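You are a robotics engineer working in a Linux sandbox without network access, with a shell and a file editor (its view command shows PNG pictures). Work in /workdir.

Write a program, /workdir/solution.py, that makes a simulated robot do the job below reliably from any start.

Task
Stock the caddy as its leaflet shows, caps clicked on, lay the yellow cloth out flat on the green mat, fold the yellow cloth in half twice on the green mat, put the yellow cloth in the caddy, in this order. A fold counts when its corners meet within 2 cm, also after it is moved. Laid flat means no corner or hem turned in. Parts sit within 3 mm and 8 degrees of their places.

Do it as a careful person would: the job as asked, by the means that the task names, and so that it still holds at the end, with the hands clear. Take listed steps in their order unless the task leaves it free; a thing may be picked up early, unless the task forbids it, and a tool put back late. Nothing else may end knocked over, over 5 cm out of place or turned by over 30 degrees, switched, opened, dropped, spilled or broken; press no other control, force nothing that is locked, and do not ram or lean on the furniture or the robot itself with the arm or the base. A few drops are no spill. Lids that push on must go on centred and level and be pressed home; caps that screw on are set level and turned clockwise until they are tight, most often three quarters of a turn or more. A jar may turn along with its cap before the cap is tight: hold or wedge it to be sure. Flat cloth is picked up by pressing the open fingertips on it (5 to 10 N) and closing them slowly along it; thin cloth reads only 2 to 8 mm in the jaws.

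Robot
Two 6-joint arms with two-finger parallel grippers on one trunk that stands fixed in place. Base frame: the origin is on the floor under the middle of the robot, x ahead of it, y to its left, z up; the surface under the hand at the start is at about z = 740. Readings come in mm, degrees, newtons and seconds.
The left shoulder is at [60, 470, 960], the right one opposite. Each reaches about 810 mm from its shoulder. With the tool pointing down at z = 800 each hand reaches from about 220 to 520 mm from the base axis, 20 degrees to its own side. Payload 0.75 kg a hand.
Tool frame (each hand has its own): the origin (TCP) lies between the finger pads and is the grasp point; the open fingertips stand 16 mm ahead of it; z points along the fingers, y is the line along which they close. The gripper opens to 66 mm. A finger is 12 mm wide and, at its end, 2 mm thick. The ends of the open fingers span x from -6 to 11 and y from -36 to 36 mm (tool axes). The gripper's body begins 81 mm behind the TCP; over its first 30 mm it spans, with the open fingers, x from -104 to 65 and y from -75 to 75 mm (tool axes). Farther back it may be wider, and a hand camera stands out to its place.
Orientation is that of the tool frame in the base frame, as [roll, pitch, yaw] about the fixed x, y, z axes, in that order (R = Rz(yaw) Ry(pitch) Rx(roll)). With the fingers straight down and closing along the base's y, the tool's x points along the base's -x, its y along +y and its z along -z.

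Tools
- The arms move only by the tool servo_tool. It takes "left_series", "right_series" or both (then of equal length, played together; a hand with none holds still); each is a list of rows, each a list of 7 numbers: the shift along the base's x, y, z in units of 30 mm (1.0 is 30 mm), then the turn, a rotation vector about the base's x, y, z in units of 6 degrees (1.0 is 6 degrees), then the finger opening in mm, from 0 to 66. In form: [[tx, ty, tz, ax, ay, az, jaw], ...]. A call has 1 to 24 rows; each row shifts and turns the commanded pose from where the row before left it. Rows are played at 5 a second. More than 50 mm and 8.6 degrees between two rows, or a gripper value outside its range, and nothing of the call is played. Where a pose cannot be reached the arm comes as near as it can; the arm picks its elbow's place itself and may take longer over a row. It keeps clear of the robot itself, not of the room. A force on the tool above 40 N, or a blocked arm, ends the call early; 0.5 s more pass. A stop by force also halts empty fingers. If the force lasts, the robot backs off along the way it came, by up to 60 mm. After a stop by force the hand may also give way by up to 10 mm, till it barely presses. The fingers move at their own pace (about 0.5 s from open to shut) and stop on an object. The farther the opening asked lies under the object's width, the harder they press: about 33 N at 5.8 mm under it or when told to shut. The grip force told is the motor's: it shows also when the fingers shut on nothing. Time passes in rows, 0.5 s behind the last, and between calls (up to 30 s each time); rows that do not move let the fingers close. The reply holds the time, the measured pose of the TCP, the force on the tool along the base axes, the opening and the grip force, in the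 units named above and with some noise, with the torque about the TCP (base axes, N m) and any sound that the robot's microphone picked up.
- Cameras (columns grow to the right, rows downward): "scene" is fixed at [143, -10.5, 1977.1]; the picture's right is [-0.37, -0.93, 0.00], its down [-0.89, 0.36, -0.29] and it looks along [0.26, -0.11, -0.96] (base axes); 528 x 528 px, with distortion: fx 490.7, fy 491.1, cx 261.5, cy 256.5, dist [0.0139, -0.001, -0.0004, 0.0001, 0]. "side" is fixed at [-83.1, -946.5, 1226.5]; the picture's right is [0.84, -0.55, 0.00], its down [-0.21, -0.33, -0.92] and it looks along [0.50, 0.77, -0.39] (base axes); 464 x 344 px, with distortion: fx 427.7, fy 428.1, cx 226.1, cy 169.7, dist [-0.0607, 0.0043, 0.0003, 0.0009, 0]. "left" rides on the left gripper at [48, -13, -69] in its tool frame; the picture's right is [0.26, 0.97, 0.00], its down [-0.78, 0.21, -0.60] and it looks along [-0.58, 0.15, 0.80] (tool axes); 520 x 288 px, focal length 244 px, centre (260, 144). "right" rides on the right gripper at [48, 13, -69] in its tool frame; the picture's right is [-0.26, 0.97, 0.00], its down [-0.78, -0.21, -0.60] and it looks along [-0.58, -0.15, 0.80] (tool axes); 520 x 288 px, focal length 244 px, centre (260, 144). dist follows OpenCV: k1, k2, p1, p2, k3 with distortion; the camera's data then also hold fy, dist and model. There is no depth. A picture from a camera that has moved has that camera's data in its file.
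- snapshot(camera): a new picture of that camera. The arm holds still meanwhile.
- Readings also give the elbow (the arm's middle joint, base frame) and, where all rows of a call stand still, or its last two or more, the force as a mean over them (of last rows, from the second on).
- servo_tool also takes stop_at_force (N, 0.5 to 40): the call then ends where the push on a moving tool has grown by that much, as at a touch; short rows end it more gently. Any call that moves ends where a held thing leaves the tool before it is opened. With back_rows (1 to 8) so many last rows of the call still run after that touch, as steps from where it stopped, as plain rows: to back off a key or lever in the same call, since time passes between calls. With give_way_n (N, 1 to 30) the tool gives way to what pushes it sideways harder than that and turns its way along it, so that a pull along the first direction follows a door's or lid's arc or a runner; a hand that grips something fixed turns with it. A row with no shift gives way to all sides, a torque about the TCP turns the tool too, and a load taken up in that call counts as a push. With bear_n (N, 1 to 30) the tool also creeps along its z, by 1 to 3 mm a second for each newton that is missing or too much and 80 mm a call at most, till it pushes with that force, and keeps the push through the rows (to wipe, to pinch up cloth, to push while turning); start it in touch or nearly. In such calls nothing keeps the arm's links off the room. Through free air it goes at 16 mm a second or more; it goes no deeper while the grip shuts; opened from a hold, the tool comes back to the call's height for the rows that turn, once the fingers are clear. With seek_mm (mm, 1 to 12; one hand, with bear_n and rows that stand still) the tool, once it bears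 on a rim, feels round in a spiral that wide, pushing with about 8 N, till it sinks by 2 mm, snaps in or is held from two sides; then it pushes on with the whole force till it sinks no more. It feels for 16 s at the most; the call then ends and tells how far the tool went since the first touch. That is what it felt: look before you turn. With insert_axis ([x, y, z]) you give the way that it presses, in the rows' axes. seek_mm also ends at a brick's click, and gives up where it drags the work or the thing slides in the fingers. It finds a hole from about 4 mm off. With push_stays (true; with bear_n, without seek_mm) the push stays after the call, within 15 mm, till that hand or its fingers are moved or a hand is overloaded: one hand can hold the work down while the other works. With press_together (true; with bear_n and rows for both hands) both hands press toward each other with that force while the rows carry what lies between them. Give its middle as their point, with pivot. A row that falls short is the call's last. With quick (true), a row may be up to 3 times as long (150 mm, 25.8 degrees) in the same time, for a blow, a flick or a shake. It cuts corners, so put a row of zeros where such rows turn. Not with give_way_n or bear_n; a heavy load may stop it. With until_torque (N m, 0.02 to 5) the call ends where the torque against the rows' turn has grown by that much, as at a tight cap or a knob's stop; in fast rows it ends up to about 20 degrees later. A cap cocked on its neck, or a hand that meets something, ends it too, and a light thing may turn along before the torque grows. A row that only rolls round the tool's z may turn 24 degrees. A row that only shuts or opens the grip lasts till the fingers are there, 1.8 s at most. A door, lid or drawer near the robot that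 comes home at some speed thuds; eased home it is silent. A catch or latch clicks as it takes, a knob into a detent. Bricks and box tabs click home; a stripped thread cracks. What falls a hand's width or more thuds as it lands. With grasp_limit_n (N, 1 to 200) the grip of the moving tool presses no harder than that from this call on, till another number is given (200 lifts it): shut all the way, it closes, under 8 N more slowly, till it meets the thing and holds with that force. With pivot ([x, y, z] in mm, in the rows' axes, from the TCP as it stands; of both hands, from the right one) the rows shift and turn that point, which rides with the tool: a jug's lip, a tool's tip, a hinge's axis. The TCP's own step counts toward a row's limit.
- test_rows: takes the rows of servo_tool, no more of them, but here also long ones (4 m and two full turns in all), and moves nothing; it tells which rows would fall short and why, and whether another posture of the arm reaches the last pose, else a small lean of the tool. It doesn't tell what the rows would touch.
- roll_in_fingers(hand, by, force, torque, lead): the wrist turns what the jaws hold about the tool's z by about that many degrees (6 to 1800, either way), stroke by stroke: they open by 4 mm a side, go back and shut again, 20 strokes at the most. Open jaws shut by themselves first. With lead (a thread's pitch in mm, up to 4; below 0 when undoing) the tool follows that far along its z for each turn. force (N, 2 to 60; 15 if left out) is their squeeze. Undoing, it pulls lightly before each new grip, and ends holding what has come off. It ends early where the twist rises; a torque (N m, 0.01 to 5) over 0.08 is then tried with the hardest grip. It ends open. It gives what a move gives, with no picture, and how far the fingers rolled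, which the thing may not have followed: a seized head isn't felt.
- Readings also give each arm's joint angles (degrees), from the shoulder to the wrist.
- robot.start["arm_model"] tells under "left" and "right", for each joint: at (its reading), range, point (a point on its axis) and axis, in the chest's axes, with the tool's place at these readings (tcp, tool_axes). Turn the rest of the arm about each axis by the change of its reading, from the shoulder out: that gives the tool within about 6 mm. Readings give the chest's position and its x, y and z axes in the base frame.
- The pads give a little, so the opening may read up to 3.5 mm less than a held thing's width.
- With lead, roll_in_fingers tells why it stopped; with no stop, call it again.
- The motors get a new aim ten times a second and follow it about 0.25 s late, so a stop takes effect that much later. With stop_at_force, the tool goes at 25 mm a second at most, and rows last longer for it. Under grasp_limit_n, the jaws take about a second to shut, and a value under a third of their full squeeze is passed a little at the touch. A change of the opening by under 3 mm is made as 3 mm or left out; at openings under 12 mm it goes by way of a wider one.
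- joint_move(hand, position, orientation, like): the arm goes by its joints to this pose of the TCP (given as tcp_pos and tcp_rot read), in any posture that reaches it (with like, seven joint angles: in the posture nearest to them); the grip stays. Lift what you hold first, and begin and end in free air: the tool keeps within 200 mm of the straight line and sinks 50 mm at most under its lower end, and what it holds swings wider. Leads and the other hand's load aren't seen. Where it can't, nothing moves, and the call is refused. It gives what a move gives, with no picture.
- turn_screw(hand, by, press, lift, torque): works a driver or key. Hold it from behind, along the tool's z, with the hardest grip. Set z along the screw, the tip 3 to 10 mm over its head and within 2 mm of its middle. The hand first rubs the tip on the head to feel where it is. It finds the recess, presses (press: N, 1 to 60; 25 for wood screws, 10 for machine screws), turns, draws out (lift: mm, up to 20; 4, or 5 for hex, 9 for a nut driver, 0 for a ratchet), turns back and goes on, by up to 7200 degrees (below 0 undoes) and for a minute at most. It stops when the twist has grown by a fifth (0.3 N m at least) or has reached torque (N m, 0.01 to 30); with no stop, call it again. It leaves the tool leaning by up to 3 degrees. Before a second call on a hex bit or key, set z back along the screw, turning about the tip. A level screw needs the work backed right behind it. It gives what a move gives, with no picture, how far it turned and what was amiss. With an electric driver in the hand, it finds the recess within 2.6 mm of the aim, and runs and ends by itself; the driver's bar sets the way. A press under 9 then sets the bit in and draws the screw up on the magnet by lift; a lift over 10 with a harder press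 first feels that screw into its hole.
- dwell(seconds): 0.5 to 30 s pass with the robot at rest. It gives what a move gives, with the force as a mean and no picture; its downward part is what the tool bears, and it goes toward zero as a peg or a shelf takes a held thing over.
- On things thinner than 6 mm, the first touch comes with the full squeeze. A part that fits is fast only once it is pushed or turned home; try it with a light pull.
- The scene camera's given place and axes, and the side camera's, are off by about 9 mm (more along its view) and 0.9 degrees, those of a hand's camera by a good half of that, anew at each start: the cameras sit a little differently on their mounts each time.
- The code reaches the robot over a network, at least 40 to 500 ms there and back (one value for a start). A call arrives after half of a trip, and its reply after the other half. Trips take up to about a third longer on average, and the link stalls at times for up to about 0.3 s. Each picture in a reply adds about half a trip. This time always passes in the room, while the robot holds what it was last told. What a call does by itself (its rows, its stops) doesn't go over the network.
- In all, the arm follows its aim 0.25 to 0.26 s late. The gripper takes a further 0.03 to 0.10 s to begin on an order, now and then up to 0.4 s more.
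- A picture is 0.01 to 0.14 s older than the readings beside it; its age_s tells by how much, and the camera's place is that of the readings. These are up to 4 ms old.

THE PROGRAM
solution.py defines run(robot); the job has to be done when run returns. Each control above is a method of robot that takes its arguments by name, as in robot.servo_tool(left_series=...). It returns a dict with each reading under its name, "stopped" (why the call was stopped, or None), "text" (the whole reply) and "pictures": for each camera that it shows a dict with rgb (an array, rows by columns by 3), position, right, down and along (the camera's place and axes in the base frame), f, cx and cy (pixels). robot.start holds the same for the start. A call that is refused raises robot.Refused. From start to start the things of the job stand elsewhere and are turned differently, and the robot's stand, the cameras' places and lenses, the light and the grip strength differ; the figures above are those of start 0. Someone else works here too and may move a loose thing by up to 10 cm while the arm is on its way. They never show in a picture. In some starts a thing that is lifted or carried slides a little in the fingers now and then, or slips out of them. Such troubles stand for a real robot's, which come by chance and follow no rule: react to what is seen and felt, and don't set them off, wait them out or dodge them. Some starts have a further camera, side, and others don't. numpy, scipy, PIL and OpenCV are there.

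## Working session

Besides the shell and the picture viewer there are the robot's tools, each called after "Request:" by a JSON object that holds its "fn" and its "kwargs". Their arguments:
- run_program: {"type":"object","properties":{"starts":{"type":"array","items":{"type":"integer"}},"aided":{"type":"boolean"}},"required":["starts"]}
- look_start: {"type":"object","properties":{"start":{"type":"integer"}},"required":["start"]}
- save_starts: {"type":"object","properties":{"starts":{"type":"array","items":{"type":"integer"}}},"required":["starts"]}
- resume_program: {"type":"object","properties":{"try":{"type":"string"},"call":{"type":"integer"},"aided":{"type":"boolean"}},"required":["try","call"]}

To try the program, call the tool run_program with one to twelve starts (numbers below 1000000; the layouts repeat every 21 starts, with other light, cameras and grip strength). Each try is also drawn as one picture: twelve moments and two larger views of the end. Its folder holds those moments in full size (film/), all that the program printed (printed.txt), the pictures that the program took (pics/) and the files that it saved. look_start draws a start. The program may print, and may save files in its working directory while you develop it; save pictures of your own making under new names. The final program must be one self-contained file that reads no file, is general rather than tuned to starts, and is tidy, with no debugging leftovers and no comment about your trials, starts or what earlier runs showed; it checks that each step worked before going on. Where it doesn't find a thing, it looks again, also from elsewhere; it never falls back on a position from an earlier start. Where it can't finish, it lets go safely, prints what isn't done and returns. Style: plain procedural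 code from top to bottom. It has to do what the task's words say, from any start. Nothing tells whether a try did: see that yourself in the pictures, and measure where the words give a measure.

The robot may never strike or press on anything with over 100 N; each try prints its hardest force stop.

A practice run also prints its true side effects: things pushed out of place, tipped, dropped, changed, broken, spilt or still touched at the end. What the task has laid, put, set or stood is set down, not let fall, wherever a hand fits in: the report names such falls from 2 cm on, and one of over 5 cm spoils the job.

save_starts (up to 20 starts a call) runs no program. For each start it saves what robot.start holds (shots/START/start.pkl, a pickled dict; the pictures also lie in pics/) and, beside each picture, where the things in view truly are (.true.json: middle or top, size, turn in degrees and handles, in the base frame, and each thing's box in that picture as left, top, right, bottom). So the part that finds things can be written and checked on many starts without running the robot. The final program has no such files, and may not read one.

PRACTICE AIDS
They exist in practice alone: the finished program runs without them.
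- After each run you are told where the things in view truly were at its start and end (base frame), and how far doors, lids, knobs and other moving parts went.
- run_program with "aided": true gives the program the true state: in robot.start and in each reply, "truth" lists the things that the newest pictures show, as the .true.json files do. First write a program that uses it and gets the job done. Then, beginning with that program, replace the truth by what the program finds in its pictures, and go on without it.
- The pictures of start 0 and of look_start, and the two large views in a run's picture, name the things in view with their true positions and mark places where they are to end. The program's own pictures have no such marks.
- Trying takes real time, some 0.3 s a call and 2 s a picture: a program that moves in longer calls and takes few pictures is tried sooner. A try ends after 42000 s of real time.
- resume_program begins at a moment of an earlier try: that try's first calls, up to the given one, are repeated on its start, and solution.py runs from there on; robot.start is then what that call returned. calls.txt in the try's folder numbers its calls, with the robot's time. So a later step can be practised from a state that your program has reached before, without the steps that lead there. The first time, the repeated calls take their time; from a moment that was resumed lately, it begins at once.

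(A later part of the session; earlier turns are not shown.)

```bash
cd /workdir && cat src/fold.py
```

```text
# ---------------------------------------------------------------- spreading the cloth

PATIENCE = 3300.0  # seconds after which nothing is begun anew


def elapsed():
    return S["reading"]["time"] - S["robot"].start["time"]


def leeway():
    """How many mm more of a flaw are put up with as the time runs out."""
    return np.interp(elapsed() / PATIENCE, (0.3, 0.88, 1), (0, 2.5, 16))


def top_grips(hand, depth, tip, margin):
    """Pinches near a tip with both fingers well on the cloth, which take its top layer: cost, azimuth and pose of each."""
    places, grips = tip + grid(*[np.arange(-99, 100, 3)] * 2, 0), []
    for azimuth in radial(hand, tip) + np.arange(-120, 121, 15):
        ends = [side * PINCH_OPENING / 2 * towards(azimuth + 90) for side in (-1, 1)]
        costs = np.linalg.norm(places - tip, axis=1) + sum(4 * np.maximum(0, margin - depth(places + end)) for end in ends)
        for lean in range(0, 41, 10):
            pose = tip_pose(places[costs.argmin()], azimuth, lean)
            grips.append((effort(hand, pose) + lean / 4 + (costs.min() - 45) / 3, azimuth, pose))
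    return [grip for grip in grips if grip[0] < 100]


def tip_costs(outline):
    """The outline's tips: index, cost, and how nearly each lies at a place that was held last (0 to 1)."""
    return [(i, cost + 25 * (outline[i, 0] < S["front"] + 6),
             max((ramp(np.linalg.norm((outline[i] - place)[:2]), 105, 75) for place in S["held"]), default=0))
            for i, cost in tips_of(outline)]


def likely_hems(outline, area):
    """Pairs of tips, the likeliest ends of a hem first: cost and both indices.

    On a cloth that is nearly open, a short side is a hem with a fold across it, and holding that would keep the fold."""
    tips, pairs, per_mm_short = tip_costs(outline), [], 0.15 + 0.65 * ramp(area, 0.62, 0.72)
    for a, cost_a, stale_a in tips:
        for b, cost_b, stale_b in tips:
            line = outline[b] - outline[a]
            length = np.linalg.norm(line)
            if 165 < length < SIDE + 18:
                off = np.cross(np.roll(outline, -a, 0)[:(b - a) % len(outline)] - outline[a], line)[:, 2] / length
                unlike_hem = min(0.7 * off.max() - 0.15 * off.min(), 60) + per_mm_short * abs(SIDE - length)
                (least, corner), (most, _) = sorted([(cost_a, a), (cost_b, b)])
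                halving = unit(outline[corner - 20] + outline[(corner + 20) % len(outline)] - 2 * outline[corner])
                diagonal = ramp(abs(halving @ line) / length, 0.88, 0.96) * ramp(least, 35, 20)
                pairs.append((unlike_hem + 1.4 * least + 0.6 * most + 40 * diagonal
                              + 60 * stale_a * stale_b + 14 * (stale_a + stale_b), a, b))
    return sorted(pairs)


def best_pair(chart, margin):
    """Poses for both hands at the likeliest ends of a hem that they can reach, or None."""
    outline, depth, known, lowest, best = outline_of(chart), depth_map(chart), {}, 260, None
    for cost, *ends in likely_hems(outline, area_of(chart))[:10]:
        for left, right in (ends, ends[::-1]):
            along = unit(outline[right] - outline[left])
            if cost < lowest and along[1] < 0.35:
                options = []
                for (hand, side), i in zip(LEFTWARD.items(), (left, right)):
                    if (hand, i) not in known:
                        known[hand, i] = top_grips(hand, depth, outline[i], margin)
                    options.append([(grip_cost + abs(wrap(azimuth - heading(side * along))) / 6, pose)
                                    for grip_cost, azimuth, pose in known[hand, i]])
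                choices = [(cost + 0.4 * (a[0] + b[0]), {"left": a[1], "right": b[1]}) for a in options[0] for b in options[1]]
                lowest, best = next((choice for choice in sorted(choices, key=lambda choice: choice[0])
                                     if choice[0] < lowest and keep_apart(choice[1])), (lowest, best))
    dbg("  hem", round(lowest), best is not None)
    return best


def best_tip(chart):
    """The pose for the one hand that best takes a tip of the cloth."""
    outline, depth = outline_of(chart), depth_map(chart)
    options = [(cost + 30 * stale + 0.7 * grip_cost + 60 * (hand == "right"), {hand: pose})
               for i, cost, stale in tip_costs(outline) for hand in HANDS
               for grip_cost, _, pose in top_grips(hand, depth, outline[i], 18)]
    if not options:
        raise Stuck("the cloth lies out of reach")
    return min(options, key=lambda option: option[0])[1]


def take_tips(poses):
    """Pinches the cloth at these poses, once more with a hand that has missed it. True if all hold it."""
    if not touch_down(poses, 6):
        return False
    close_on_cloth(poses)
    for hand, pose in poses.items():
        if not holds(hand):
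            let_go([hand], PINCH_OPENING + 8, 5)
            pinch({hand: pose}, 8)
    return all(holds(hand) for hand in poses)


def trail_out(hand):
    """Lifts the cloth by the tip that one hand holds and trails it out on the mat beside the caddy. True if it did."""
    tip, R = tip_of(hand), tool_pose(hand)[1]
    start = on_mat(112, max(165, -80 - S["caddy"][1]))
    if hand == "left":
        path = [place for place, _ in trail(start + 352 * towards(81), towards(81), 320)]
    else:
        path = [start + [60, 30, 220], start + [30, 90, 35]]
    poses = [carried(hand, place, tool_frame(radial(hand, place), 0)) for place in path]
    if not (go(hand, carried(hand, tip + 70 * UP, R), carried(hand, at(tip, TABLE + 220), R), *poses, step=32) and holds(hand)):
        return False
    S["held"] = [tip_of(hand)]
    let_go([hand])
    return True


def laying_way(direction, half):
    """The stations that lay the cloth out along a direction, within reach and clear of the stocked caddy, or None.

    They end with a short step back, lest the strip of cloth beyond the pinches be dragged under."""
    for aside in int(max(281, 146 + half)) + np.arange(0, 40, 8):
        end = on_mat(305 if direction[0] > 0 else 80, aside)
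        path = [place for place, _ in trail(end, direction, 250)[:4]] + [
            end - back * direction + height * UP for back, height in ((45, 56), (0, 45), (10, 18), (14, 5))]
        way = [line_poses(place, 0, half) for place in path]
        p, R = way[-1]["right"]
        if R[2, 2] < -0.68 and clearance(GRIPPER @ R.T + p) > 11:
            return way
    return None


def undo_pinches(direction):
    """Opens the fingers while they press on the cloth and move on, which draws the pinched pleats flat again."""
    follow({hand: [shifted(tool_pose(hand), (TABLE + 2 - tip_of(hand)[2]) * UP)] for hand in HANDS})
    press(HANDS, 3)
    follow({hand: [shifted(tool_pose(hand), 36 * direction)] for hand in HANDS},
           step=10, jaws=dict.fromkeys(HANDS, PINCH_OPENING), rest=1, push=-3 * UP)
    lift_off(HANDS)


def lay_out(middle, turn_over):
    """Lifts the cloth with both hands and lays it out, the held edge last. True if it was laid.

    Unless the cloth is turned over by this, the way that edge went is noted for smoothing it."""
    line, yaw, half = held_line()
    far, shift, stations = (line - middle) @ towards(yaw) > 0, on_mat(175, 285) - line, []
    for share in np.linspace(0, 1, 6):
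        frames = {hand: blend(tool_pose(hand), (line, LEVEL_HOLD[hand]), share)[1] for hand in HANDS}
        stations.append(line_poses(line + share * shift + (60 + 270 * share**0.5) * UP, yaw * (1 - share), half, frames))
    if not carry(stations):
        return False
    stretch()
    half = held_line()[2]
    away = bool(far != turn_over and half < SIDE / 2 and laying_way(towards(0), half))
    direction, same_side_up = towards(0 if away else 180), away == far
    way = laying_way(direction, half)
    dbg("  lay", direction[0].round(), "same" if same_side_up else "over", "asked over" if turn_over else "")
    if not (way and carry(way if same_side_up else way[:-1], 26) and all(holds(hand) for hand in HANDS)):
        return False
    S["held"] = [tip_of(hand) for hand in HANDS]
    if same_side_up:
        undo_pinches(direction)
        S["laid"] = direction
    else:
        let_go(HANDS)
    return True


def smooth(corners, direction):
    """Draws the cloth against a direction by the two corners on that side, which pulls out the hem opposite."""
    pair = sorted(sorted(corners, key=lambda corner: corner @ direction)[:2], key=lambda corner: -corner[1])
    across, strokes = unit(pair[0] - pair[1]), {}
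    length = 55 if direction[0] < 0 else np.clip(corners[:, 0].min() - S["front"], 20, 55)
    for (hand, side), corner in zip(LEFTWARD.items(), pair):
        start = corner + 24 * direction - 22 * side * across
        strokes[hand] = start, start - length * direction + 10 * side * across
    slide(strokes)


def corner_tips(outline, corners):
    """The outline's points that stick out farthest towards the corners, and how far each falls short of the others."""
    tips = outline[np.argmax(outline @ (corners - corners.mean(0)).T, 0)]
    spans = np.linalg.norm(tips[:, None] - tips, axis=2).sum(1)
    return tips, np.maximum((np.median(spans) - spans) / 1.7, np.linalg.norm(corners - tips, axis=1))


def blunt_end(outline, corner, middle):
    """The outline's point nearest to where a corner should be, and the direction from there into the cloth."""
    edge = outline[np.linalg.norm(outline - corner, axis=1).argmin()]
    return edge, unit(edge - corner + 10 * unit(middle - corner))


def rub_corner(outline, corner, middle):
    """Rubs a blunt corner inwards, which rolls out what is tucked under it, and then outwards."""
    edge, inward = blunt_end(outline, corner, middle)
    stroke = [edge + by * inward for by in (11, 2 * np.linalg.norm(edge - corner) + 28, 2)]
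    dbg("  rub", corner.round(), np.linalg.norm(edge - corner).round(), edge.round())
    slide({min(HANDS, key=lambda hand: stance(hand, stroke, radial(hand, edge))): stroke}, 4)


def iron_corner(outline, corner, middle):
    """Brushes a curled corner outwards and presses it flat, with a fingertip on either side of its crease."""
    edge, inward = blunt_end(outline, corner, middle)
    gap = np.linalg.norm(edge - corner)
    crease = corner + max(gap, 12) * inward
    run_up, height = (2 * gap + 6, 5) if gap > 9 else (20, 10)
    (cost, lean), azimuth, hand = min(
        (np.add(stance(hand, [crease, crease + run_up * inward], heading(inward) + side + by), [abs(by) / 3, 0]).tolist(),
         heading(inward) + side + by, hand) for hand in HANDS for side in (-90, 90) for by in (0, -20, 20, -42, 42))
    pose = tip_pose(crease, azimuth, lean)
    dbg("  iron", hand, round(cost), lean, round(azimuth), corner.round(), round(gap, 1))
    if cost < 110 and hover({hand: shifted(pose, run_up * inward)}, 9):
        if (go(hand, *[shifted(pose, run_up * inward + z * UP) for z in (30, height)], step=26)
                and go(hand, shifted(pose, 3.5 * UP), shifted(pose, UP), step=8)):
            press([hand], 8)
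        lift_off([hand])
        swing({hand: PARKED[hand]}, OPEN)


def lift_and_lay(views, middle, chart, one_handed, turn_over):
    """Takes the cloth by a hem, or else by one tip, and lays it down more open, keeping off the places held last."""
    poses = not one_handed and best_pair(chart, 12 if area_of(chart) > 0.56 else 16) or best_tip(chart)
    dbg("  grips", [(h, (p + R @ FINGERTIP).round()[:2], round(heading(np.cross(R[:, 1], UP)))) for h, (p, R) in poses.items()])
    swing({hand: PARKED[hand] for hand in HANDS if hand not in poses})
    S["laid"] = None
    if not hover(poses, PINCH_OPENING):
        S["held"] += [pose[0] for pose in poses.values()]
    elif has_moved(views, middle, poses):
        S["held"] = []
    elif not take_tips(poses):
        S["held"] += [pose[0] for hand, pose in poses.items() if not holds(hand)]
        let_go(poses)
    elif not (lay_out(middle, turn_over) if len(poses) == 2 else trail_out(*poses)):
        dbg("fold: dropped", [reading(h, "gripper_width") for h in HANDS])
        set_down(poses)
        S["held"] = []


def out_of_square(corners):
    return abs(np.linalg.norm(corners[0] - corners[2]) - np.linalg.norm(corners[1] - corners[3]))


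def over_caddy(place):
    return (np.abs(to_caddy(place)[:2]) < CADDY_HIGH[:2] + 10).all()


def take_out_of_caddy(middle, attempt):
    """Pinches the cloth where it lies in the caddy, at another place with each attempt, and puts it back on the mat."""
    place = to_caddy(middle) + 60 * towards(90 + 137 * attempt)
    place = from_caddy(TRAY_MIDDLE + np.clip(place - TRAY_MIDDLE, -45, 45) * [1, 1, 0]) + 8 * UP
    poses = {"right": tip_pose(place, S["caddy"][2], 10)}
    swing({"left": PARKED["left"]})
    if hover(poses, OPEN) and pinch(poses, 10):
        go("right", shifted(tool_pose("right"), 230 * UP))
        trail_out("right")
    set_down(poses)
    S["held"] = []


def spread_cloth():
    """Lays the cloth out flat. Returns its corners, with the views that show them.

    The cloth keeps its creases. A corner that is creased under comes open only once the cloth lies the other way up."""
    S["laid"], done, misses, near_misses = None, [], 0, 0
    for attempt in range(300):
        views, middle = find_cloth()
        chart = cloth_chart(views, middle, FLAT)
        area, outline = area_of(chart), outline_of(chart)
        corners, flaw = rectangle_of(outline)
        tips, gaps = corner_tips(outline, corners)
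        strokes, ironed, gap = done.count("smooth"), done.count("iron"), gaps.max()
        shortfall, allowance = SIDE - sides_of(corners).min(), max(leeway(), np.interp(near_misses, (0, 10, 40), (0, 1, 2)))
        slack = allowance + 2 * bool(ironed)
        report("see %d" % attempt); dbg("  area", round(area, 2), "flaw", round(flaw, 1), sides_of(corners).round(), sides_of(tips).min().round(), gaps.round())
        placed = np.abs(middle - on_mat(185, 300)).max() < 75 and to_caddy(corners)[:, 1].min() > CADDY_HIGH[1] + 8
        square = placed and shortfall < 9 + slack and out_of_square(corners) < 20 + allowance
        sharp = max(flaw, gap) < 7.5 + allowance
        flat = square and sharp and sides_of(tips).min() > SIDE - 11 - slack
        if flat and ironed:
            print(f"The cloth lies flat, with its corners within {gap:.0f} mm of a square's.")
            return corners, views
        if elapsed() > 1.05 * PATIENCE:
            break
        near_misses += area > 0.94
        spread_out = area > 0.9 and shortfall < 12 and (strokes or S["laid"] is None or flat)
        can_smooth = S["laid"] is not None and shortfall < 80 and gap < 45 and area > (0.7, 0.88, 0.88, 2)[strokes]
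        if spread_out and gap > 11 and done.count("rub") < 2 + (gap > 22) and not ironed:
            rub_corner(outline, corners[gaps.argmax()], middle)
            done.append("rub")
        elif spread_out and gap < 24 and ironed < 1 + (gap < 11 and not (sharp and can_smooth)):
            for i in np.flatnonzero((gaps > 5.5) | (np.arange(4) == np.argmax(corners @ towards(135)))):
                iron_corner(outline, corners[i], middle)
            done.append("iron")
        elif can_smooth and (sharp or not (square and ironed)):
            smooth(np.where(gaps[:, None] > 24, tips, corners), S["laid"] * (-1)**strokes)
            done.append("smooth")
        elif over_caddy(middle):
            take_out_of_caddy(middle, attempt)
        else:
            misses = 0 if area > 0.58 else misses + 1
            chart = chart if area > 0.78 else cloth_chart(views, middle, HEAPED)
            one_handed = area < 0.4 and not S["held"] or misses % 7 == 6
            lift_and_lay(views, middle, chart, one_handed, "rub" in done and gap > 11)
            done = []
    raise Stuck("the cloth could not be laid out flat")


# ---------------------------------------------------------------- folding the cloth and putting it away

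END_OPENING, SCOOP_OPENING = 56.0, 36.0


def side_of(corners, azimuth):
    """The middle of the side that faces an azimuth, and the direction from there into the cloth."""
    middles = (corners + np.roll(corners, -1, 0)) / 2
    i = np.argmax(middles @ towards(azimuth))
    return middles[i], unit(middles[i - 2] - middles[i])


def into_caddy(view):
    """The view with the caddy's walls left out, and with its pale floor standing in for the mat."""
    feet = from_caddy(np.array([[-1, -1, 0], [1, -1, 0], [1, 1, 0], [-1, 1, 0]]) * (CADDY_HIGH - 2))
    walls = [np.vstack([ends, ends + CADDY_HIGH[2] * UP]) for ends in np.stack([feet, np.roll(feet, 1, 0)], 1)]
    return dict(blanked(view, walls, 2), maps={"mat": colour_map(view, "pale")})


def overshoot(corners):
    """How far the second fold, if it has just been made, has carried the upper corners past the lower ones."""
    if "lower corner" not in S:
        return 0
    corner, along = S.pop("lower corner")
    return (corner - corners[np.linalg.norm(corners - corner, axis=1).argmin()]) @ along


def top_layer_lag(corners):
    """Looks closely at the pad's loose corners. Returns how far the top one lies within the layers under it.

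    The top layer is the plain surface that ends at the pad's outline or at the shadow under its own hem."""
    i, steps = np.argmax(corners @ towards(45)), np.arange(-55, 20.0)
    corner, axes = corners[i] + 12 * UP, [unit(corners[i] - corners[i - k]) for k in (1, 3)]
    view = peer_at(corner - 18 * sum(axes), [0, -1, -2])
    pixels = project(view, corner + steps[:, None, None] * axes[0] + steps[:, None] * axes[1])
    cloth = sample(colour_map(view, "cloth"), pixels) > 0.4
    shade = np.log(ndimage.gaussian_filter(sample(view["rgb"][..., :2].mean(2), pixels), 0.8) + 5)
    plain = ndimage.binary_opening(cloth & (ndimage.grey_closing(shade, 9) - shade < 0.06), np.ones((9, 9)))
    if not plain.any():
        return np.inf
    top, all_layers = np.argwhere(largest_patch(plain)), np.argwhere(cloth)
    tip = top[top.sum(1).argmax()]
    dbg("  lag", all_layers[(all_layers > tip - 25).all(1)].max(0) - tip)
    return np.linalg.norm(all_layers[(all_layers > tip - 25).all(1)].max(0) - tip)


def see_folded(folds):
    """Looks at the cloth. Returns its corners and the views if it lies folded so many times with its edges flush."""
    views, middle = find_cloth()
    height = 2 + 4 * folds
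    if over_caddy(middle):
        views, height = [into_caddy(view) for view in views], height + TRAY_MIDDLE[2]
    corners, flaw = rectangle_of(outline_of(cloth_chart(views, middle, (height,))))
    sides = np.sort(sides_of(corners)) - SIDE / np.array([2, 2, folds, folds])
    if folds == 1:
        excess = flaw - 7.8, -8 - sides.min(), sides[1] - 9, sides[3] - 14
    else:
        excess = flaw - 14, -13 - sides.min(), sides.max() - 16, overshoot(corners) - 14.5
    report("FOLD%d" % folds); dbg("  area", 0, "flaw", round(flaw, 1), sides_of(corners).round(), corners[:, :2].round().tolist(), np.round(excess))
    flush = max(excess) < leeway()
    print(f"Fold {folds} {'lies flush' if flush else 'is askew'}; its edges are straight within {flaw:.0f} mm.")
    return (corners, views) if flush else None


def ready(poses, opening, corners, views):
    """Brings these hands over their poses. True if they have got there and the cloth still lies where it was seen."""
    swing({hand: PARKED[hand] for hand in HANDS if hand not in poses})
    return hover(poses, opening) and not has_moved(views, corners.mean(0), poses)


def fold_first(corners, views):
    """Pinches the middles of both side hems, so that the halves hang together, and lays them down. True if laid."""
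    poses = {}
    for hand, side in LEFTWARD.items():
        edge, inward = side_of(corners, 90 * side)
        place = edge + 14 * inward + 0.7 * towards(0)
        poses[hand] = tip_pose(place, heading(inward), stance(hand, [place], heading(inward), GRIPPER)[1])
    if not ready(poses, PINCH_OPENING, corners, views):
        return False
    if not pinch(poses):
        let_go(HANDS)
        return False
    line, yaw, half = held_line()
    end = at([S["front"] + 48, max(0.4 * S["front"] + 16, S["caddy"][1] + 290)], TABLE)
    way = [line_poses(place, 0, half + 1, {hand: turn([0, -tilt, 0]) @ LEVEL_HOLD[hand] for hand in HANDS})
           for place, tilt in trail(end, towards(180), 125, 20, 70)]
    level = {hand: turn(yaw * UP) @ LEVEL_HOLD[hand] for hand in HANDS}
    laid = (carry([line_poses(line + height * UP, yaw, half + 1, level) for height in (80, 165)] + way[:1], 24)
            and carry(way[1:], 20) and all(holds(hand) for hand in HANDS))
    shots()
    if laid:
        S["held"] = [tip_of(hand) for hand in HANDS]
        let_go(HANDS)
    else:
        set_down(HANDS)
    return laid


def end_grip(end, along):
    """For the left hand's pinch across the middle of the strip's end: its cost, its lean and its pose.

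    The inner finger stands on the cloth, and a slight tilt brings the outer one down on the mat."""
    across = np.cross(along, UP)
    place = end + 18 * along + 6 * across
    cost, lean = min((lean + effort("left", tip_pose(place, heading(across), lean)), lean) for lean in range(0, 36, 5))
    p, R = tip_pose(place + 2 * UP, heading(across), lean)
    return cost, lean, pose_with(FINGERTIP, p + R @ FINGERTIP, turn(4.5 * across) @ R)


def take_end(pose, along):
    """Pins both layers with the inner finger and sweeps their hems up against it with the outer one. True if they are held."""
    if touch_down({"left": pose}, 2):
        shift_with_fingers("left", 20 * along - UP, np.arange(SHUT, END_OPENING - 3, 4)[::-1], grasp_limit_n=200)
        still(["left"], [SHUT] * 2)
        dbg("pinch", [("left", tip_of("left"), reading("left", "gripper_width"))])
    if not holds("left"):
        let_go(["left"])
    return holds("left")


def fold_second(corners, views):
    """Takes the strip's right end by both hems and turns it over onto the left end. True if turned."""
    (end, along), far = side_of(corners, -90), side_of(corners, 90)[0]
    across = np.cross(along, UP)
    cost, lean, pose = end_grip(end, along)
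    if cost > 150 or not ready({"left": pose}, END_OPENING, corners, views) or not take_end(pose, along):
        return False
    start = at(tip_of("left"), TABLE)
    goal = far - 27 * along + ((start - end) @ across + 4) * across
    report("pinched"); dbg("  lean", lean, "tip", (start - end).round(1), "end", end.round(), "far", far.round())
    # Too much lean would bring the tilted hand in line with the forearm, where the wrist cannot follow.
    arc = [carried("left", start + share * (goal - start) + height * UP,
                   turn(-tilt * across) @ turn(max(0, lean - 8) * min(1, 3 * share) * along) @ pose[1])
           for share, height, tilt in ((0.08, 40, 10), (0.28, 72, 25), (0.5, 80, 40), (0.72, 66, 50), (0.9, 38, 50),
                                       (1, 20, 50))]
    bared = np.array([end + a * along + b * across for a in range(10, 46, 5) for b in range(-55, 56, 10)])
    both = go("left", *arc[:3], step=18) and holds("left") and shows_cloth(bared) < 0.15
    report("mid"); dbg("  left behind", shows_cloth(bared))
    if not (both and go("left", *arc[3:], step=18) and go("left", arc[-1]) and holds("left")):
        dbg("fold: back")
        go("left", *arc[2::-1], shifted(pose, 14 * UP), step=18)
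        let_go(["left"])
        return False
    shots(); report("over"); dbg("  tip", tip_of("left"), tip_of("left") - goal)
    shift_with_fingers("left", -20 * tool_pose("left")[1][:, 1], (11, 21, 31, 41))
    go("left", shifted(tool_pose("left"), 55 * along), step=12)
    lift_off(["left"])
    shots(); report("open")
    S["lower corner"], S["held"] = (max(corners, key=lambda corner: corner @ (across - along)), along), []
    return True


def tilted(azimuth, tilt):
    """Fingers one above the other, tilted from straight down towards an azimuth, with the motor to the right of it."""
    return turn(tilt * towards(azimuth - 90)) @ tool_frame(azimuth - 90, 0)


def scoop(corners, views):
    """Slips the right hand's lower finger just under the folded edge and takes all four layers. True if it holds them."""
    edge, inward = side_of(corners, -90)
    lower = FINGERTIP + [0, -SCOOP_OPENING / 2, 0]
    S["askew"] = min(range(0, -33, -8), key=lambda by: -by / 3 + effort(
        "right", pose_with(lower, edge + 12 * inward, tilted(heading(inward) + by, 50))))
    R = tilted(heading(inward) + S["askew"], 50)
    poses = {"right": pose_with(lower, edge - 10 * inward, R)}
    p = poses["right"][0]
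    dbg("  scoop", S["askew"], strain("right", shifted(poses["right"], 20 * inward)), wrist_span("right", poses["right"]), clearance(GRIPPER @ R.T + p))
    if clearance(GRIPPER @ R.T + p) < 4 or not ready(poses, SCOOP_OPENING, corners, views):
        return False
    for bite in (6.5, 11) if touch_down(poses, 3) else ():
        for _ in range(2):
            p, R = tool_pose("right")
            go("right", (p + (edge + bite * inward - p - R @ lower) * [1, 1, 0], R), step=8, push=-0.5 * UP)
        dbg("  scooped", tool_pose("right")[0] + tool_pose("right")[1] @ lower - edge)
        if close_on_cloth(poses) and reading("right", "gripper_width") > 3.1:
            return True
        still(poses, np.linspace(12, SCOOP_OPENING, 4))
    let_go(poses)
    return False


def draw_into_caddy(views):
    """Trails the held pad over the caddy's wall and lays it on the floor inside. True if it was held to the end."""
    caddy, score = search_caddy(views[0], S["caddy"], 120)
    dbg("  caddy", caddy - S["caddy"], round(score, 2))
    if score > 0.7 and np.linalg.norm((caddy - S["caddy"])[:2]) > 14:
        S["caddy"] = caddy
    tip, azimuth = tip_of("right"), S["caddy"][2] + 90
    stations = [(tip - 25 * towards(azimuth) + 20 * UP, 50)] + [
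        (from_caddy(np.array([TRAY_MIDDLE[0], y, height])), tilt)
        for y, height, tilt in ((min(to_caddy(tip)[1] - 110, 150), 72, 48), (10, 72, 42), (-25, 58, 36), (-52, 38, 30),
                                (-64, 24, 30))]
    way = [carried("right", place, turn(-10 * towards(azimuth) * (i > 1)) @ tilted(azimuth + S["askew"], tilt))
           for i, (place, tilt) in enumerate(stations)]
    done = go("right", *way[:2], step=20) and go("right", *way[2:], step=16) and holds("right")
    shots(); report("laid"); dbg("  tip", to_caddy(tip_of("right")))
    if done:
        let_go(["right"], 24)
    else:
        set_down(["right"])
    return done


def lies_in_caddy(corners):
    return (np.abs(to_caddy(corners) - TRAY_MIDDLE)[:, :2] < TRAY_HALF + 5).all()


def put_in_caddy(corners, views):
    return lies_in_caddy(corners) or scoop(corners, views) and draw_into_caddy(views)


def again_until(step, seen, look_again):
    """Tries a step on the cloth as it was seen, and while it fails, on the cloth as it is seen anew. True if it worked."""
    for _ in range(3):
        if not seen or step(*seen):
            return bool(seen)
        seen = look_again()
    return False


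def lies_neatly_in_caddy():
    seen = see_folded(2)
    if not (seen and lies_in_caddy(seen[0])):
        return False
    lag = top_layer_lag(seen[0])
    print(f"The cloth lies in the caddy; its top corner is seen {lag:.0f} mm within its outline.")
    return lag < 21.5 + min(leeway(), 2)


def stow_cloth():
    """Lays the cloth flat, folds it twice and puts it in the caddy; begins anew if a fold turns out askew."""
    while not (again_until(fold_first, spread_cloth(), spread_cloth)
               and again_until(fold_second, see_folded(1), lambda: see_folded(1))
               and again_until(put_in_caddy, see_folded(2), lambda: see_folded(2))
               and lies_neatly_in_caddy()):
        if elapsed() > 0.93 * PATIENCE:
            raise Stuck("the cloth could not be folded with its corners meeting and put in the caddy")
        print("The cloth is laid out anew.")
```

```bash
cd /workdir && cat src/parts.py src/survey.py; cat pr.py t106.py t107.py t108.py t109.py t110.py
```

```text
# ---------------------------------------------------------------- finding the parts

# Profiles from the foot up: height, radius and the colour above that height. For the flat brush, half its thickness.
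PROFILES = {
    "bottle": [(0, 17, "blue"), (28, 17, "pale"), (68, 17, "blue"), (75, 16.5, "blue"), (82, 11, "pale"),
               (86, 11, "pale"), (87, 9, "pale"), (96, 9, "pale"), (97, 6, "pale"), (106, 6, "pale")],
    "tube": [(0, 12, "pale"), (72, 12, "pale"), (73, 11, "pale"), (76, 11, "pale"), (77, 8, "any"), (83, 8, "any")],
    "brush": [(0, 7, "yellow"), (30, 7, "yellow"), (58, 5, "any"), (67, 5, "dark"), (68, 4.2, "dark"), (90, 4.2, "dark")],
    "puffer": [(0, 14, "red"), (26, 14, "red"), (32, 18, "red"), (40, 20.4, "red"), (48, 21, "red"), (57, 19.6, "red"),
               (65, 16, "red"), (71, 11, "red"), (75, 4.5, "dark"), (112, 1.5, "dark")],
    "lid": [(0, 12.3, "green"), (16, 12.3, "green")],
    "cap": [(0, 11, "orange"), (24, 11, "orange")]}
BRUSH_HALF_WIDTH = 12.6
HUES = {"blue": (205, 22, 0.5), "red": (0, 13, 0.6), "orange": (23, 9, 0.45), "yellow": (45, 10, 0.62),
        "green": (122, 17, 0.45), "cloth": (40, 17, 0.4)}


def colour_map(view, colour):
    """How much each pixel looks like a colour, from 0 to 1."""
    maps = view.setdefault("maps", {})
    if colour not in maps:
        hue, sat, val = hue_sat_val(view)
        level = mat_brightness(view)
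        if colour == "mat":
            maps[colour] = mat_colour(view) * (1 - colour_map(view, "green"))
        elif colour == "any":
            maps[colour] = 1 - colour_map(view, "mat")
        elif colour == "pale":
            maps[colour] = ramp(sat, 0.3 + 0.12 * hue_near(hue, 80, 45), 0.2) * ramp(val, 0.5 * level, 0.7 * level)
        elif colour == "dark":
            maps[colour] = ramp(val, 0.75 * level, 0.55 * level) * ramp(sat, 0.55, 0.4)
        else:
            middle, width, least = HUES[colour]
            dim = 0.35 * level if colour == "cloth" else 0.08
            maps[colour] = hue_near(hue, middle, width) * ramp(sat, least - 0.08, least + 0.08) * ramp(val, dim, 1.6 * dim)
    return maps[colour]


def height_of(name):
    return PROFILES[name][-1][0]


def section(name, z):
    """Radius and colour at a height."""
    heights, radii, colours = zip(*PROFILES[name])
    return np.interp(z, heights, radii), colours[np.searchsorted(heights, z, "right") - 1]


def rings(name, step=4.0):
    """Points on a part's surface in its own frame, ring above ring."""
    heights = np.union1d([row[0] for row in PROFILES[name]], np.arange(0, height_of(name), step))
    round_ = np.array([towards(a) for a in np.arange(0, 360, 7.5)])
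    square = round_ / np.linalg.norm(round_, 5, axis=1, keepdims=True)
    radii = [section(name, z)[0] for z in heights]
    return np.array([(square * [r, BRUSH_HALF_WIDTH, 0] if name == "brush" else r * round_) + z * UP
                     for r, z in zip(radii, heights)])


def part_evidence(view, name, feet):
    """For each place of the foot: how far a view speaks for the part standing there, and how much of it is in sight."""
    facing = at((view["t"] - feet).T, np.zeros(len(feet))).T
    facing /= np.maximum(np.linalg.norm(facing, axis=1, keepdims=True), 1e-6)
    across = np.cross(facing, UP)
    total, seen, levels = np.zeros(len(feet)), np.zeros(len(feet)), np.linspace(0.1, 0.92, 7) * height_of(name)
    for z in levels:
        radius, colour = section(name, z)
        like, mat = colour_map(view, colour), colour_map(view, "mat")
        wide = 1.3 * (BRUSH_HALF_WIDTH if name == "brush" else radius) + 4
        inside = project(view, feet + z * UP + radius * np.array([0.6 * facing + k * across for k in (-0.5, 0.5)]))
        outside = project(view, feet + z * UP + wide * np.array([-across, across]))
        free = sample(view["free"], inside, order=0).mean(0)
        total += free * ((sample(like, inside) - 0.7 * sample(mat, inside)).mean(0)
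                         - 0.8 * (sample(like, outside) * sample(view["free"], outside, order=0)).mean(0))
        seen += free
    ground = project(view, feet + 30 * np.array([-across, across, facing]))
    total += 0.25 * seen * (sample(colour_map(view, "mat"), ground).max(0) - 1)
    return total / len(levels), seen / len(levels)


def part_scores(name, views, feet):
    """How well the views together speak for a part at each place of its foot; and the evidence of each view."""
    evidence = np.array([part_evidence(view, name, feet) for view in views])
    return evidence[:, 0].sum(0) / (evidence[:, 1].sum(0) + 0.08 * len(views)), evidence


def search_part(name, views, near, reach):
    """The place near another at which a part's colours fit best, and its score."""
    for span, step in ((reach, 3), (6, 1)):
        feet = near + grid(*[np.arange(-span, span + 1, step)] * 2, 0)
        scores = part_scores(name, views, feet)[0]
        near = feet[scores.argmax()]
    return near, scores.max()


def silhouette(view, points):
    """Those points of a stack of rings that lie on its outline in a view: their indices, pixels and normals."""
    pixels = project(view, points)
    low = np.clip(pixels.reshape(-1, 2).min(0), -300, 800) - 8
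    scaled = np.clip((pixels - low) * 3, 0, 3000)
    mask = np.zeros(tuple(scaled.reshape(-1, 2).max(0)[::-1].astype(int) + 24), np.uint8)
    for pair in zip(scaled, scaled[1:]):
        cv2.fillConvexPoly(mask, cv2.convexHull(np.rint(np.vstack(pair)).astype(np.int32)), 1)
    depth = cv2.distanceTransform(mask, cv2.DIST_L2, 5)
    scaled = scaled.reshape(-1, 2)
    chosen = np.flatnonzero(sample(depth, scaled) < 1.8)
    slope = np.gradient(cv2.GaussianBlur(mask.astype(np.float32), (0, 0), 4))
    normals = -np.c_[sample(slope[1], scaled[chosen]), sample(slope[0], scaled[chosen])]
    normals /= np.maximum(np.linalg.norm(normals, axis=1, keepdims=True), 1e-9)
    _, spread = np.unique(np.rint(scaled[chosen] / 6), axis=0, return_index=True)
    return chosen[spread], pixels.reshape(-1, 2)[chosen[spread]], normals[spread]


def colour_borders(view, name, pose, own):
    """Points on the near side of a part where one colour meets another: as `silhouette`, with the colour inside."""
    out = []
    for below, above in zip(PROFILES[name], PROFILES[name][1:]):
        if below[2] != above[2] and above[1] > 4.6:
            ring = own[own[:, 0, 2] == above[0]][0]
            placed = ring @ pose[1].T + pose[0]
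            outward = np.cross(np.roll(placed, -1, 0) - np.roll(placed, 1, 0), pose[1][:, 2])
            near = np.flatnonzero([unit(n) @ unit(view["t"] - p) > 0.25 for n, p in zip(outward, placed)])
            way, colour = (-1, above[2]) if below[2] in ("pale", "any") else (1, below[2])
            for k in near:
                before, here, after, up = project(view, np.array([placed[k - 1], placed[k], placed[(k + 1) % len(ring)],
                                                                  placed[k] + way * pose[1][:, 2]]))
                normal = unit((after - before)[::-1] * [1, -1])
                out.append((ring[k], here, normal * np.sign(normal @ (up - here)), colour))
    return out


def part_edges(view, name, pose, radius, hidden=None):
    """Points of a part's edges in its own frame with the pixels found for them and normals; and how many were sought.

    Points between the two heights in `hidden` are left out."""
    own = rings(name)
    chosen, start, normals = silhouette(view, own @ pose[1].T + pose[0])
    sought = [(point, pixel, normal, section(name, point[2])[1])
              for point, pixel, normal in zip(own.reshape(-1, 3)[chosen], start, normals)]
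    points, start, normals, colours = map(np.array, zip(*sought, *colour_borders(view, name, pose, own)))
    steps = np.arange(-radius - 2, radius + 2.01, 0.5)
    line = start[:, None] + steps[:, None] * normals[:, None]
    rgb = cv2.GaussianBlur(view["rgb"].astype(np.float32), (0, 0), 0.7)
    profile = np.stack([sample(rgb[..., c], line) for c in range(3)], -1)
    change = np.linalg.norm(profile[:, 5:-3] - profile[:, 3:-5], axis=2)
    like = np.zeros(line.shape[:2])
    for colour in set(colours):
        like[colours == colour] = sample(colour_map(view, colour), line[colours == colour])
    free = sample(view["free"], line, order=0)
    change *= free[:, 8:] * free[:, :-8]
    steps = steps[4:-4]
    strength = change * (0.1 + like[:, :-8]) * (1.25 - like[:, 8:]) * np.exp(-0.7 * (steps / radius)**2)
    row, best = np.arange(len(points)), np.clip(strength.argmax(1), 1, len(steps) - 2)
    before, peak, after = change[row, best - 1], change[row, best], change[row, best + 1]
    offset = steps[best] + 0.5 * np.clip(0.5 * (before - after) / np.minimum(before - 2 * peak + after, -1e-6), -1, 1)
    in_sight = free[:, free.shape[1] // 2] > 0
    if hidden:
        in_sight &= (points[:, 2] < hidden[0]) | (points[:, 2] > hidden[1])
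    found = (strength[row, best] > 3) & in_sight
    return (points[found], (start + offset[:, None] * normals)[found], normals[found]), in_sight.sum()


def fit_part(name, views, pose_for, spread, start, radii=(6, 4, 2.5)):
    """Fits the numbers that `pose_for` turns into a pose. Returns them and the share of the outline that agrees."""
    x = np.array(start, float)

    def errors(x):
        p, R = pose_for(x)
        return np.concatenate([edge_errors(view, e[0] @ R.T + p, *e[1:]) for view, (e, _) in zip(views, edges)])

    for radius in radii:
        edges = [part_edges(view, name, pose_for(x), radius) for view in views]
        x = least_squares(lambda x: np.r_[softened(errors(x), radius / 4), (x - start) / spread], x, x_scale=spread).x
    return x, (np.abs(errors(x)) < 1.3).sum() / max(sum(count for _, count in edges), 25)


def standing(x):
    return at(x, TABLE), turn([0, 0, x[2]])


def fit_standing(name, views, foot):
    """Place and yaw of a part that stands near `foot`, and how well that fits."""
    fits = [fit_part(name, views, standing, np.array([8, 8, 40.0]), [foot[0], foot[1], yaw])
            for yaw in (np.arange(-75, 90, 30) if name == "brush" else [0])]
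    return max(fits, key=lambda fit: fit[1])


def find_part(name, views):
    """Where on the mat a part stands, or None. Its colours suggest places, and its outline decides between them."""
    x, y, _ = S["caddy"]
    feet = grid(np.arange(S["front"] + 14, x + 160, 6), np.arange(y - 300, y + 480, 6), TABLE)
    feet = feet[(np.abs(to_caddy(feet)[:, :2]) > CADDY_HIGH[:2] + 5).any(1)]
    (scores, evidence), highest, best = part_scores(name, views, feet), 0.7, None
    for _ in range(3):
        i = scores.argmax()
        speaks, seen = evidence[:, :, i].T
        clearest = [views[k] for k in np.argsort(-seen - 0.3 * speaks)[:3] if seen[k] > 0.3]
        if clearest and scores[i] > max(0.15, highest - 1):
            foot, score = search_part(name, views, feet[i], 0)
            place, fit = fit_standing(name, clearest, foot)
            dbg("seen", name, place, round(score, 2), round(fit, 2))
            if fit > 0.4 and score + fit > highest:
                highest, best = score + fit, at(place, TABLE)
        scores[np.linalg.norm(feet - feet[i], axis=1) < 35] = -1
    return best

# ---------------------------------------------------------------- looking round

PARKED = {"left": (np.array([375.0, 430, 1010]), tool_frame(-15, 0)),
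          "right": (np.array([375.0, -480, 1010]), tool_frame(0, 0))}
# Views of the caddy: azimuth from the line from the shoulder, lean, distance, and the point looked at (caddy's x).
CALIBRATION_VIEWS = {"right": [(-20, 0, 440, 0), (-55, 0, 400, 0), (-25, 15, 300, 80), (10, 20, 320, 70),
                               (30, 0, 360, 20), (-5, -20, 380, 0)],
                     "left": [(0, 8, 450, 0), (-30, 15, 420, 0), (-8, 28, 390, 20), (9, 12, 420, 40)]}


def hidden_share(hand, pose, eye):
    """How much of the place of work an arm in this pose hides from an eye."""
    joints = [*chain(hand, joints_at(hand, pose))[1][1:4], pose[0]]
    arm = np.vstack([np.linspace(a, b, 8) for a, b in zip(joints, joints[1:])]) - eye
    places = np.vstack([grid(np.linspace(370, 660, 8), np.linspace(-400, -120, 8), TABLE),
                        grid(np.linspace(280, 600, 6), np.linspace(-110, 230, 6), TABLE)])
    rays = np.array([unit(place - eye) for place in places])
    return (np.linalg.norm(np.cross(arm[:, None], rays), axis=2).min(0) < 65).mean()


def plan_aside(eye):
    """Poses out of the scene camera's way for those arms that are in it when parked."""
    aside = {}
    for hand, side in LEFTWARD.items():
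        poses = [(at(SHOULDER[hand] + radius * towards(side * by), z), tool_frame(side * by, 0))
                 for by, radius, z in product((0, 35, 70), (315, 230), (1010, 1130))]
        shares = [hidden_share(hand, pose, eye) + 0.004 * i for i, pose in enumerate(poses)]
        if min(shares) < hidden_share(hand, PARKED[hand], eye) - 0.06:
            aside[hand] = poses[np.argmin(shares)]
    dbg("aside", aside)
    return aside


def overview():
    """The scene camera's view with the arms out of its way. They end parked."""
    swing(PARKED, OPEN)
    swing(S["aside"])
    view = look("scene")
    swing({hand: PARKED[hand] for hand in S["aside"]})
    return view


def radial(hand, point):
    return heading(point[:2] - SHOULDER[hand][:2])


def viewpoint(hand, target, azimuth, lean, distance, lowest=905.0):
    """A reachable pose from which the hand's camera has `target` between the fingers."""
    camera = camera_in_tool(hand)
    for _ in range(30):
        pose = pose_with(camera["t"] + distance * camera["R"][:, 2], target, tool_frame(azimuth, lean))
        wrist_bend = joints_at(hand, pose)[4]
        if pose[0][2] < lowest:
            distance += 12
        elif np.linalg.norm(pose[0] - HAND_LENGTH * pose[1][:, 2] - SHOULDER[hand]) > 575 or wrist_bend > 119:
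            lean, distance = lean + 2, distance + 4
        elif (pose[0][0] < 270 or not reachable(hand, pose)) and wrist_bend < 113:
            lean -= 3
        else:
            break
    return pose


def look_from(hand, pose):
    swing({hand: pose}, OPEN)
    return look(hand)


def calibrate(hand, unsure):
    """Calibrates an arm on the caddy, whose place is unsure by so many mm. Returns the views, and how many fit well."""
    views, S["model"][hand] = [], np.zeros(15)
    for azimuth, lean, distance, x in CALIBRATION_VIEWS[hand]:
        target = from_caddy(np.array([x, 0.0, 10.0]))
        views.append(look_from(hand, viewpoint(hand, target, radial(hand, target) + azimuth, lean, distance)))
        if unsure and len(views) == 1:
            first_sight(views[0], S["caddy"], unsure)
    return calibrate_from(hand, views, unsure > 0)
# offline replay of an unaided run from its own pictures (joints from the camera poses)
from offl import *
import offl,json,glob,time,sys
np.set_printoptions(precision=1,suppress=True,linewidth=170)
offl.shots=lambda *a:None; offl.report=lambda *a:None; offl.true_off=lambda *a:None
MIR={'left':np.array([-1,1,1,-1,1,-1]),'right':np.ones(6)}
def picture(run,n,cam):
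    j=json.load(open(f'runs/{run}/pics/{n:03d}_{cam}.json')); j['rgb']=cv2.imread(f'runs/{run}/pics/{n:03d}_{cam}.png')[:,:,::-1].copy(); return j
def pose_of(j,hand):
    u,_,v=np.linalg.svd(np.array([j['right'],j['down'],j['along']]).T); c=camera_in_tool(hand); R=u@v@c['R'].T; return np.array(j['position'])-R@c['t'],R
def listing(run):
    return sorted((int(b.split('_')[0]),b[:-4].split('_')[1]) for b in map(os.path.basename,glob.glob(f'runs/{run}/pics/*.png')))
class PicBot:
    Refused=RuntimeError
    def __init__(s,run):
        s.run=run; s.L=[l for l in listing(run) if l[0]>0]; s.n=0; s.w=4.0; s.rep={'time':0.0,'stopped':None}; s.q={}; s.trace=[]; s.loud=False
        for h in HANDS:
            s.set(h,pose_of(picture(run,0,h),h)); s.rep[h+'_gripper_width']=66.0; s.rep[h+'_grasp_force']=0.0; s.rep[h+'_contact_force']=np.zeros(3)
        s.start=dict(s.rep)
    def set(s,h,pose,near=None):
        s.q[h]=joints_for(h,pose,near); s.rep[h+'_joint angles']=np.insert(s.q[h]*MIR[h],2,0); s.rep[h+'_tcp_pos']=chain(h,s.q[h])[2][0]
    def servo_tool(s,**kw):
        n=max(len(kw.get(h+'_series',[])) for h in HANDS); assert 1<=n<=24
        for i in range(n):
            for h in HANDS:
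                if h+'_series' not in kw: continue
                r=np.array(kw[h+'_series'][i]); assert np.isfinite(r).all() and 0<=r[6]<=66,r
                p,R=chain(h,s.q[h])[2]; s.set(h,(p+30*r[:3],turn(6*r[3:6])@R),s.q[h]); s.rep[h+'_gripper_width']=max(r[6],s.w)
            S['reading']=dict(s.rep); s.trace.append({h:(tool_pose(h),s.rep[h+'_gripper_width']) for h in HANDS})
        s.rep['time']+=1; return dict(s.rep)
    def snapshot(s,camera):
        s.n=next(n for n,c in s.L if n>s.n and c==camera); j=picture(s.run,s.n,camera)
        if s.loud: print('   [pic',s.n,camera,']')
        if camera in HANDS: s.set(camera,pose_of(j,camera))
        return dict(s.rep,pictures={camera:j})
    def test_rows(s,**k): return {}
def prepared(run):
    f=f'v/prep_{run}.pkl'; rb=PicBot(run); begin(rb)
    if os.path.exists(f): st,rb.n=pickle.load(open(f,'rb')); S.update(st)
    else:
        prepare(); st={k:S[k] for k in('gain','feet','model','caddy','front','leaflet','aside','heap')}; st['fingers']={h:None for h in HANDS}; pickle.dump((st,rb.n),open(f,'wb'))
    return rb
def stocked(run):
    rb=prepared(run); S['feet']={}; S['seated']=list(PROFILES); return rb
def view_at(n,cam,width=66.0):
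    rb=S['robot']; rb.n=n-1
    if cam in HANDS: rb.rep[cam+'_gripper_width']=width
    v=look(cam); v['n']=n; return v
if __name__=='__main__':
    for k in sys.argv[1:]:
        t=time.time(); rb=prepared('066_start'+k); print(k,round(time.time()-t),S['caddy'],S['front'],rb.n,S['model']['right'],{k:v[:2].round().tolist() for k,v in S['feet'].items()},flush=True)
from pr import *
ims=[]
for run,sc,hv in (('066_start112',320,326),('066_start114',956,966)):
    rb=stocked(run)
    view_at(hv,'right',46); p,R=tool_pose('right')
    print(run,'fingertips in caddy frame',[to_caddy(p+R@(FINGERTIP+[0,s*23,0])) for s in(-1,1)])
    rb.n=sc-1; views,middle=find_cloth()
    for hs in (FLAT,HEAPED):
        chart=cloth_chart(views,middle,hs); o=outline_of(chart); print('  heights',hs,'area',round(area_of(chart),2),'outline reaches y',to_caddy(o)[:,1].min().round())
    poses=best_pair(chart,12 if area_of(chart)>0.56 else 16)
    print('  plan',{h:[to_caddy(p+R@(FINGERTIP+[0,s*23,0])) for s in(-1,1)] for h,(p,R) in poses.items()})
from pr import *
def ideal(name,lean):
    R=tool_frame(0,lean); return (PAD+R.T@(-GRIP_HEIGHT[name]*UP))*[1,0,1],R.T
def overlay(name,steer,l,r):
    out=[]
    for n,h in((l,'left'),(r,'right')):
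        v=view_at(n,h,S['robot'].rep[h+'_gripper_width']); im=v['rgb'][:,:,::-1].copy(); foot,axes=held_pose(steer)
        if 'drift' in S: v=dict(v,t=v['t']+S['drift'][3:6] if h=='left' else v['t']+S['drift'][9:12])
        _,px,_=silhouette(v,rings(name)@axes.T+foot); c=project(v,foot+axes[:,2]*45).astype(int); k=3 if h=='left' else 1.2
        im=cv2.resize(im,None,fx=k,fy=k,interpolation=cv2.INTER_CUBIC); dots(im,(px+.5)*k-.5,(0,255,0),1); c=(c*k).astype(int)
        im=cv2.copyMakeBorder(im,200,200,200,200,0)[c[1]+30:c[1]+370,c[0]+100:c[0]+300]; im=np.clip(im*1.7,0,255).astype(np.uint8); cv2.putText(im,str(n),(3,14),0,.5,(0,255,255)); out.append(im)
    return np.hstack(out)
if __name__=='__main__':
    run='066_start106'; rb=prepared(run); offl.QUIET=False
    S['seated']=['bottle','tube','brush']; [S['feet'].pop(k,None) for k in S['seated']+['puffer']]
    rb.w=40.0; held=ideal('puffer',20); ims=[]
    for l,r in ((210,211),(217,218),(230,231),(243,244),(251,252),(255,256),(259,260),(263,264),(276,277),(287,288),(294,295),(306,307)):
        rb.n=l-1; rb.rep['left_gripper_width']=66.0
        rb.set('right',pose_of(picture(run,r,'right'),'right')); S['reading']=dict(rb.rep); S['jaw']['right']=0
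        offl.QUIET=True; held,steer,fit=sight('puffer',held)
        mouth,axes=mouth_of('puffer')
        print(l,'fit',round(fit,2),'held',held[0],'foot off mouth',(held_pose(steer)[0]-mouth)@axes,'tilt',round(tilt(held_pose(steer)[1]),1),'tool lean',round(tilt(-tool_pose('right')[1]),1),to_caddy(tool_pose('right')[0]))
        ims.append(overlay('puffer',steer,l,r))
    cv2.imwrite('v/a.png',np.vstack([np.hstack(ims[i:i+4]) for i in range(0,12,4)]))
from pr import *
from t107 import overlay
# all sightings: consecutive (left,right) pairs before the cloth stage, grouped by the part whose seat is nearest in order
def sightings(run):
    rb=prepared(run); L=[l for l in rb.L if l[0]>rb.n]; out=[]; names=list(PROFILES); i=-1; fresh_pick=False
    for k,(n,c) in enumerate(L):
        if c=='right' and not(k and L[k-1]==(n-1,'left')): fresh_pick=True
        if c=='scene' and i==5: break
        if c=='right' and k and L[k-1]==(n-1,'left'):
            p,R=pose_of(picture(run,n,'right'),'right'); z=p[2]-TABLE; y=to_caddy(p)[1]
            if fresh_pick:
                cand=[m for m in names if abs(HOLES[CLOSES.get(m,m)][1]-y)<26 and names.index(m)>=i]
                j=min(names.index(m) for m in cand if names.index(m)>i or len(cand)==1 or True) if cand else i
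                j=names.index(min(cand,key=lambda m:(names.index(m)==i,names.index(m)))); i=j; out.append((names[i],[])); fresh_pick=False
            out[-1][1].append((n-1,n))
    return out
if __name__=='__main__':
    for k in range(103,115):
        print(k,[(n,len(s)) for n,s in sightings('066_start%d'%k)])
from pr import *
from t107 import overlay
from t108 import sightings
def replay(run,only=None,ims=None,hook=None):
    rb=prepared(run); S['seated']=[]; S['feet']={}
    for name,pairs in sightings(run):
        if only is None or name in only:
            rb.w=grip_width(name)-2; held=None
            for l,r in pairs:
                rb.n=l-1; rb.rep['left_gripper_width']=66.0; rb.rep['right_gripper_width']=rb.w
                rb.set('right',pose_of(picture(run,r,'right'),'right')); S['reading']=dict(rb.rep); S['jaw']['right']=0
                R=tool_pose('right')[1]
                if held is None:
                    lean=tilt(-R); R0=tool_frame(heading(np.cross(R[:,1],UP)),min((0,8,14,20,26,32,38,44),key=lambda a:abs(a-lean)))
                    held=(PAD+R0.T@(-GRIP_HEIGHT[name]*UP))*[1,0,1],R0.T@turn([0,0,S['caddy'][2]]); first=held
                extra=hook(name,held,l,r) if hook else ''
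                rb.n=l-1; held,steer,fit=sight(name,held); mouth,axes=mouth_of(name)
                print(run[-3:],name,l,'fit %.2f'%fit,'slid',(held[0]-first[0])@first[1]@turn([0,0,S['caddy'][2]-heading(np.cross(R[:,1],UP))]).T,'off',(held_pose(steer)[0]-mouth)@axes,'tilt %.1f'%tilt(held_pose(steer)[1]),'lean %.0f'%tilt(-R),extra,flush=True)
                if ims is not None: ims.append(overlay(name,steer,l,r))
        S['seated'].append(name)
if __name__=='__main__':
    ims=[]
    for k in sys.argv[2:]: replay('066_start'+k,sys.argv[1].split(','),ims)
    while len(ims)%4: ims.append(0*ims[0])
    cv2.imwrite('v/a.png',np.vstack([np.hstack(ims[i:i+4]) for i in range(0,len(ims),4)]))
from t109 import *
offl.QUIET=False
def hook(name,held,l,r):
    print('pre',to_caddy(tool_pose('right')[0]),to_caddy(held_pose(held)[0]),S['robot'].q['right'],S.get('drift')); return ''
import t109
replay('066_start114',['puffer'],None,hook)
```

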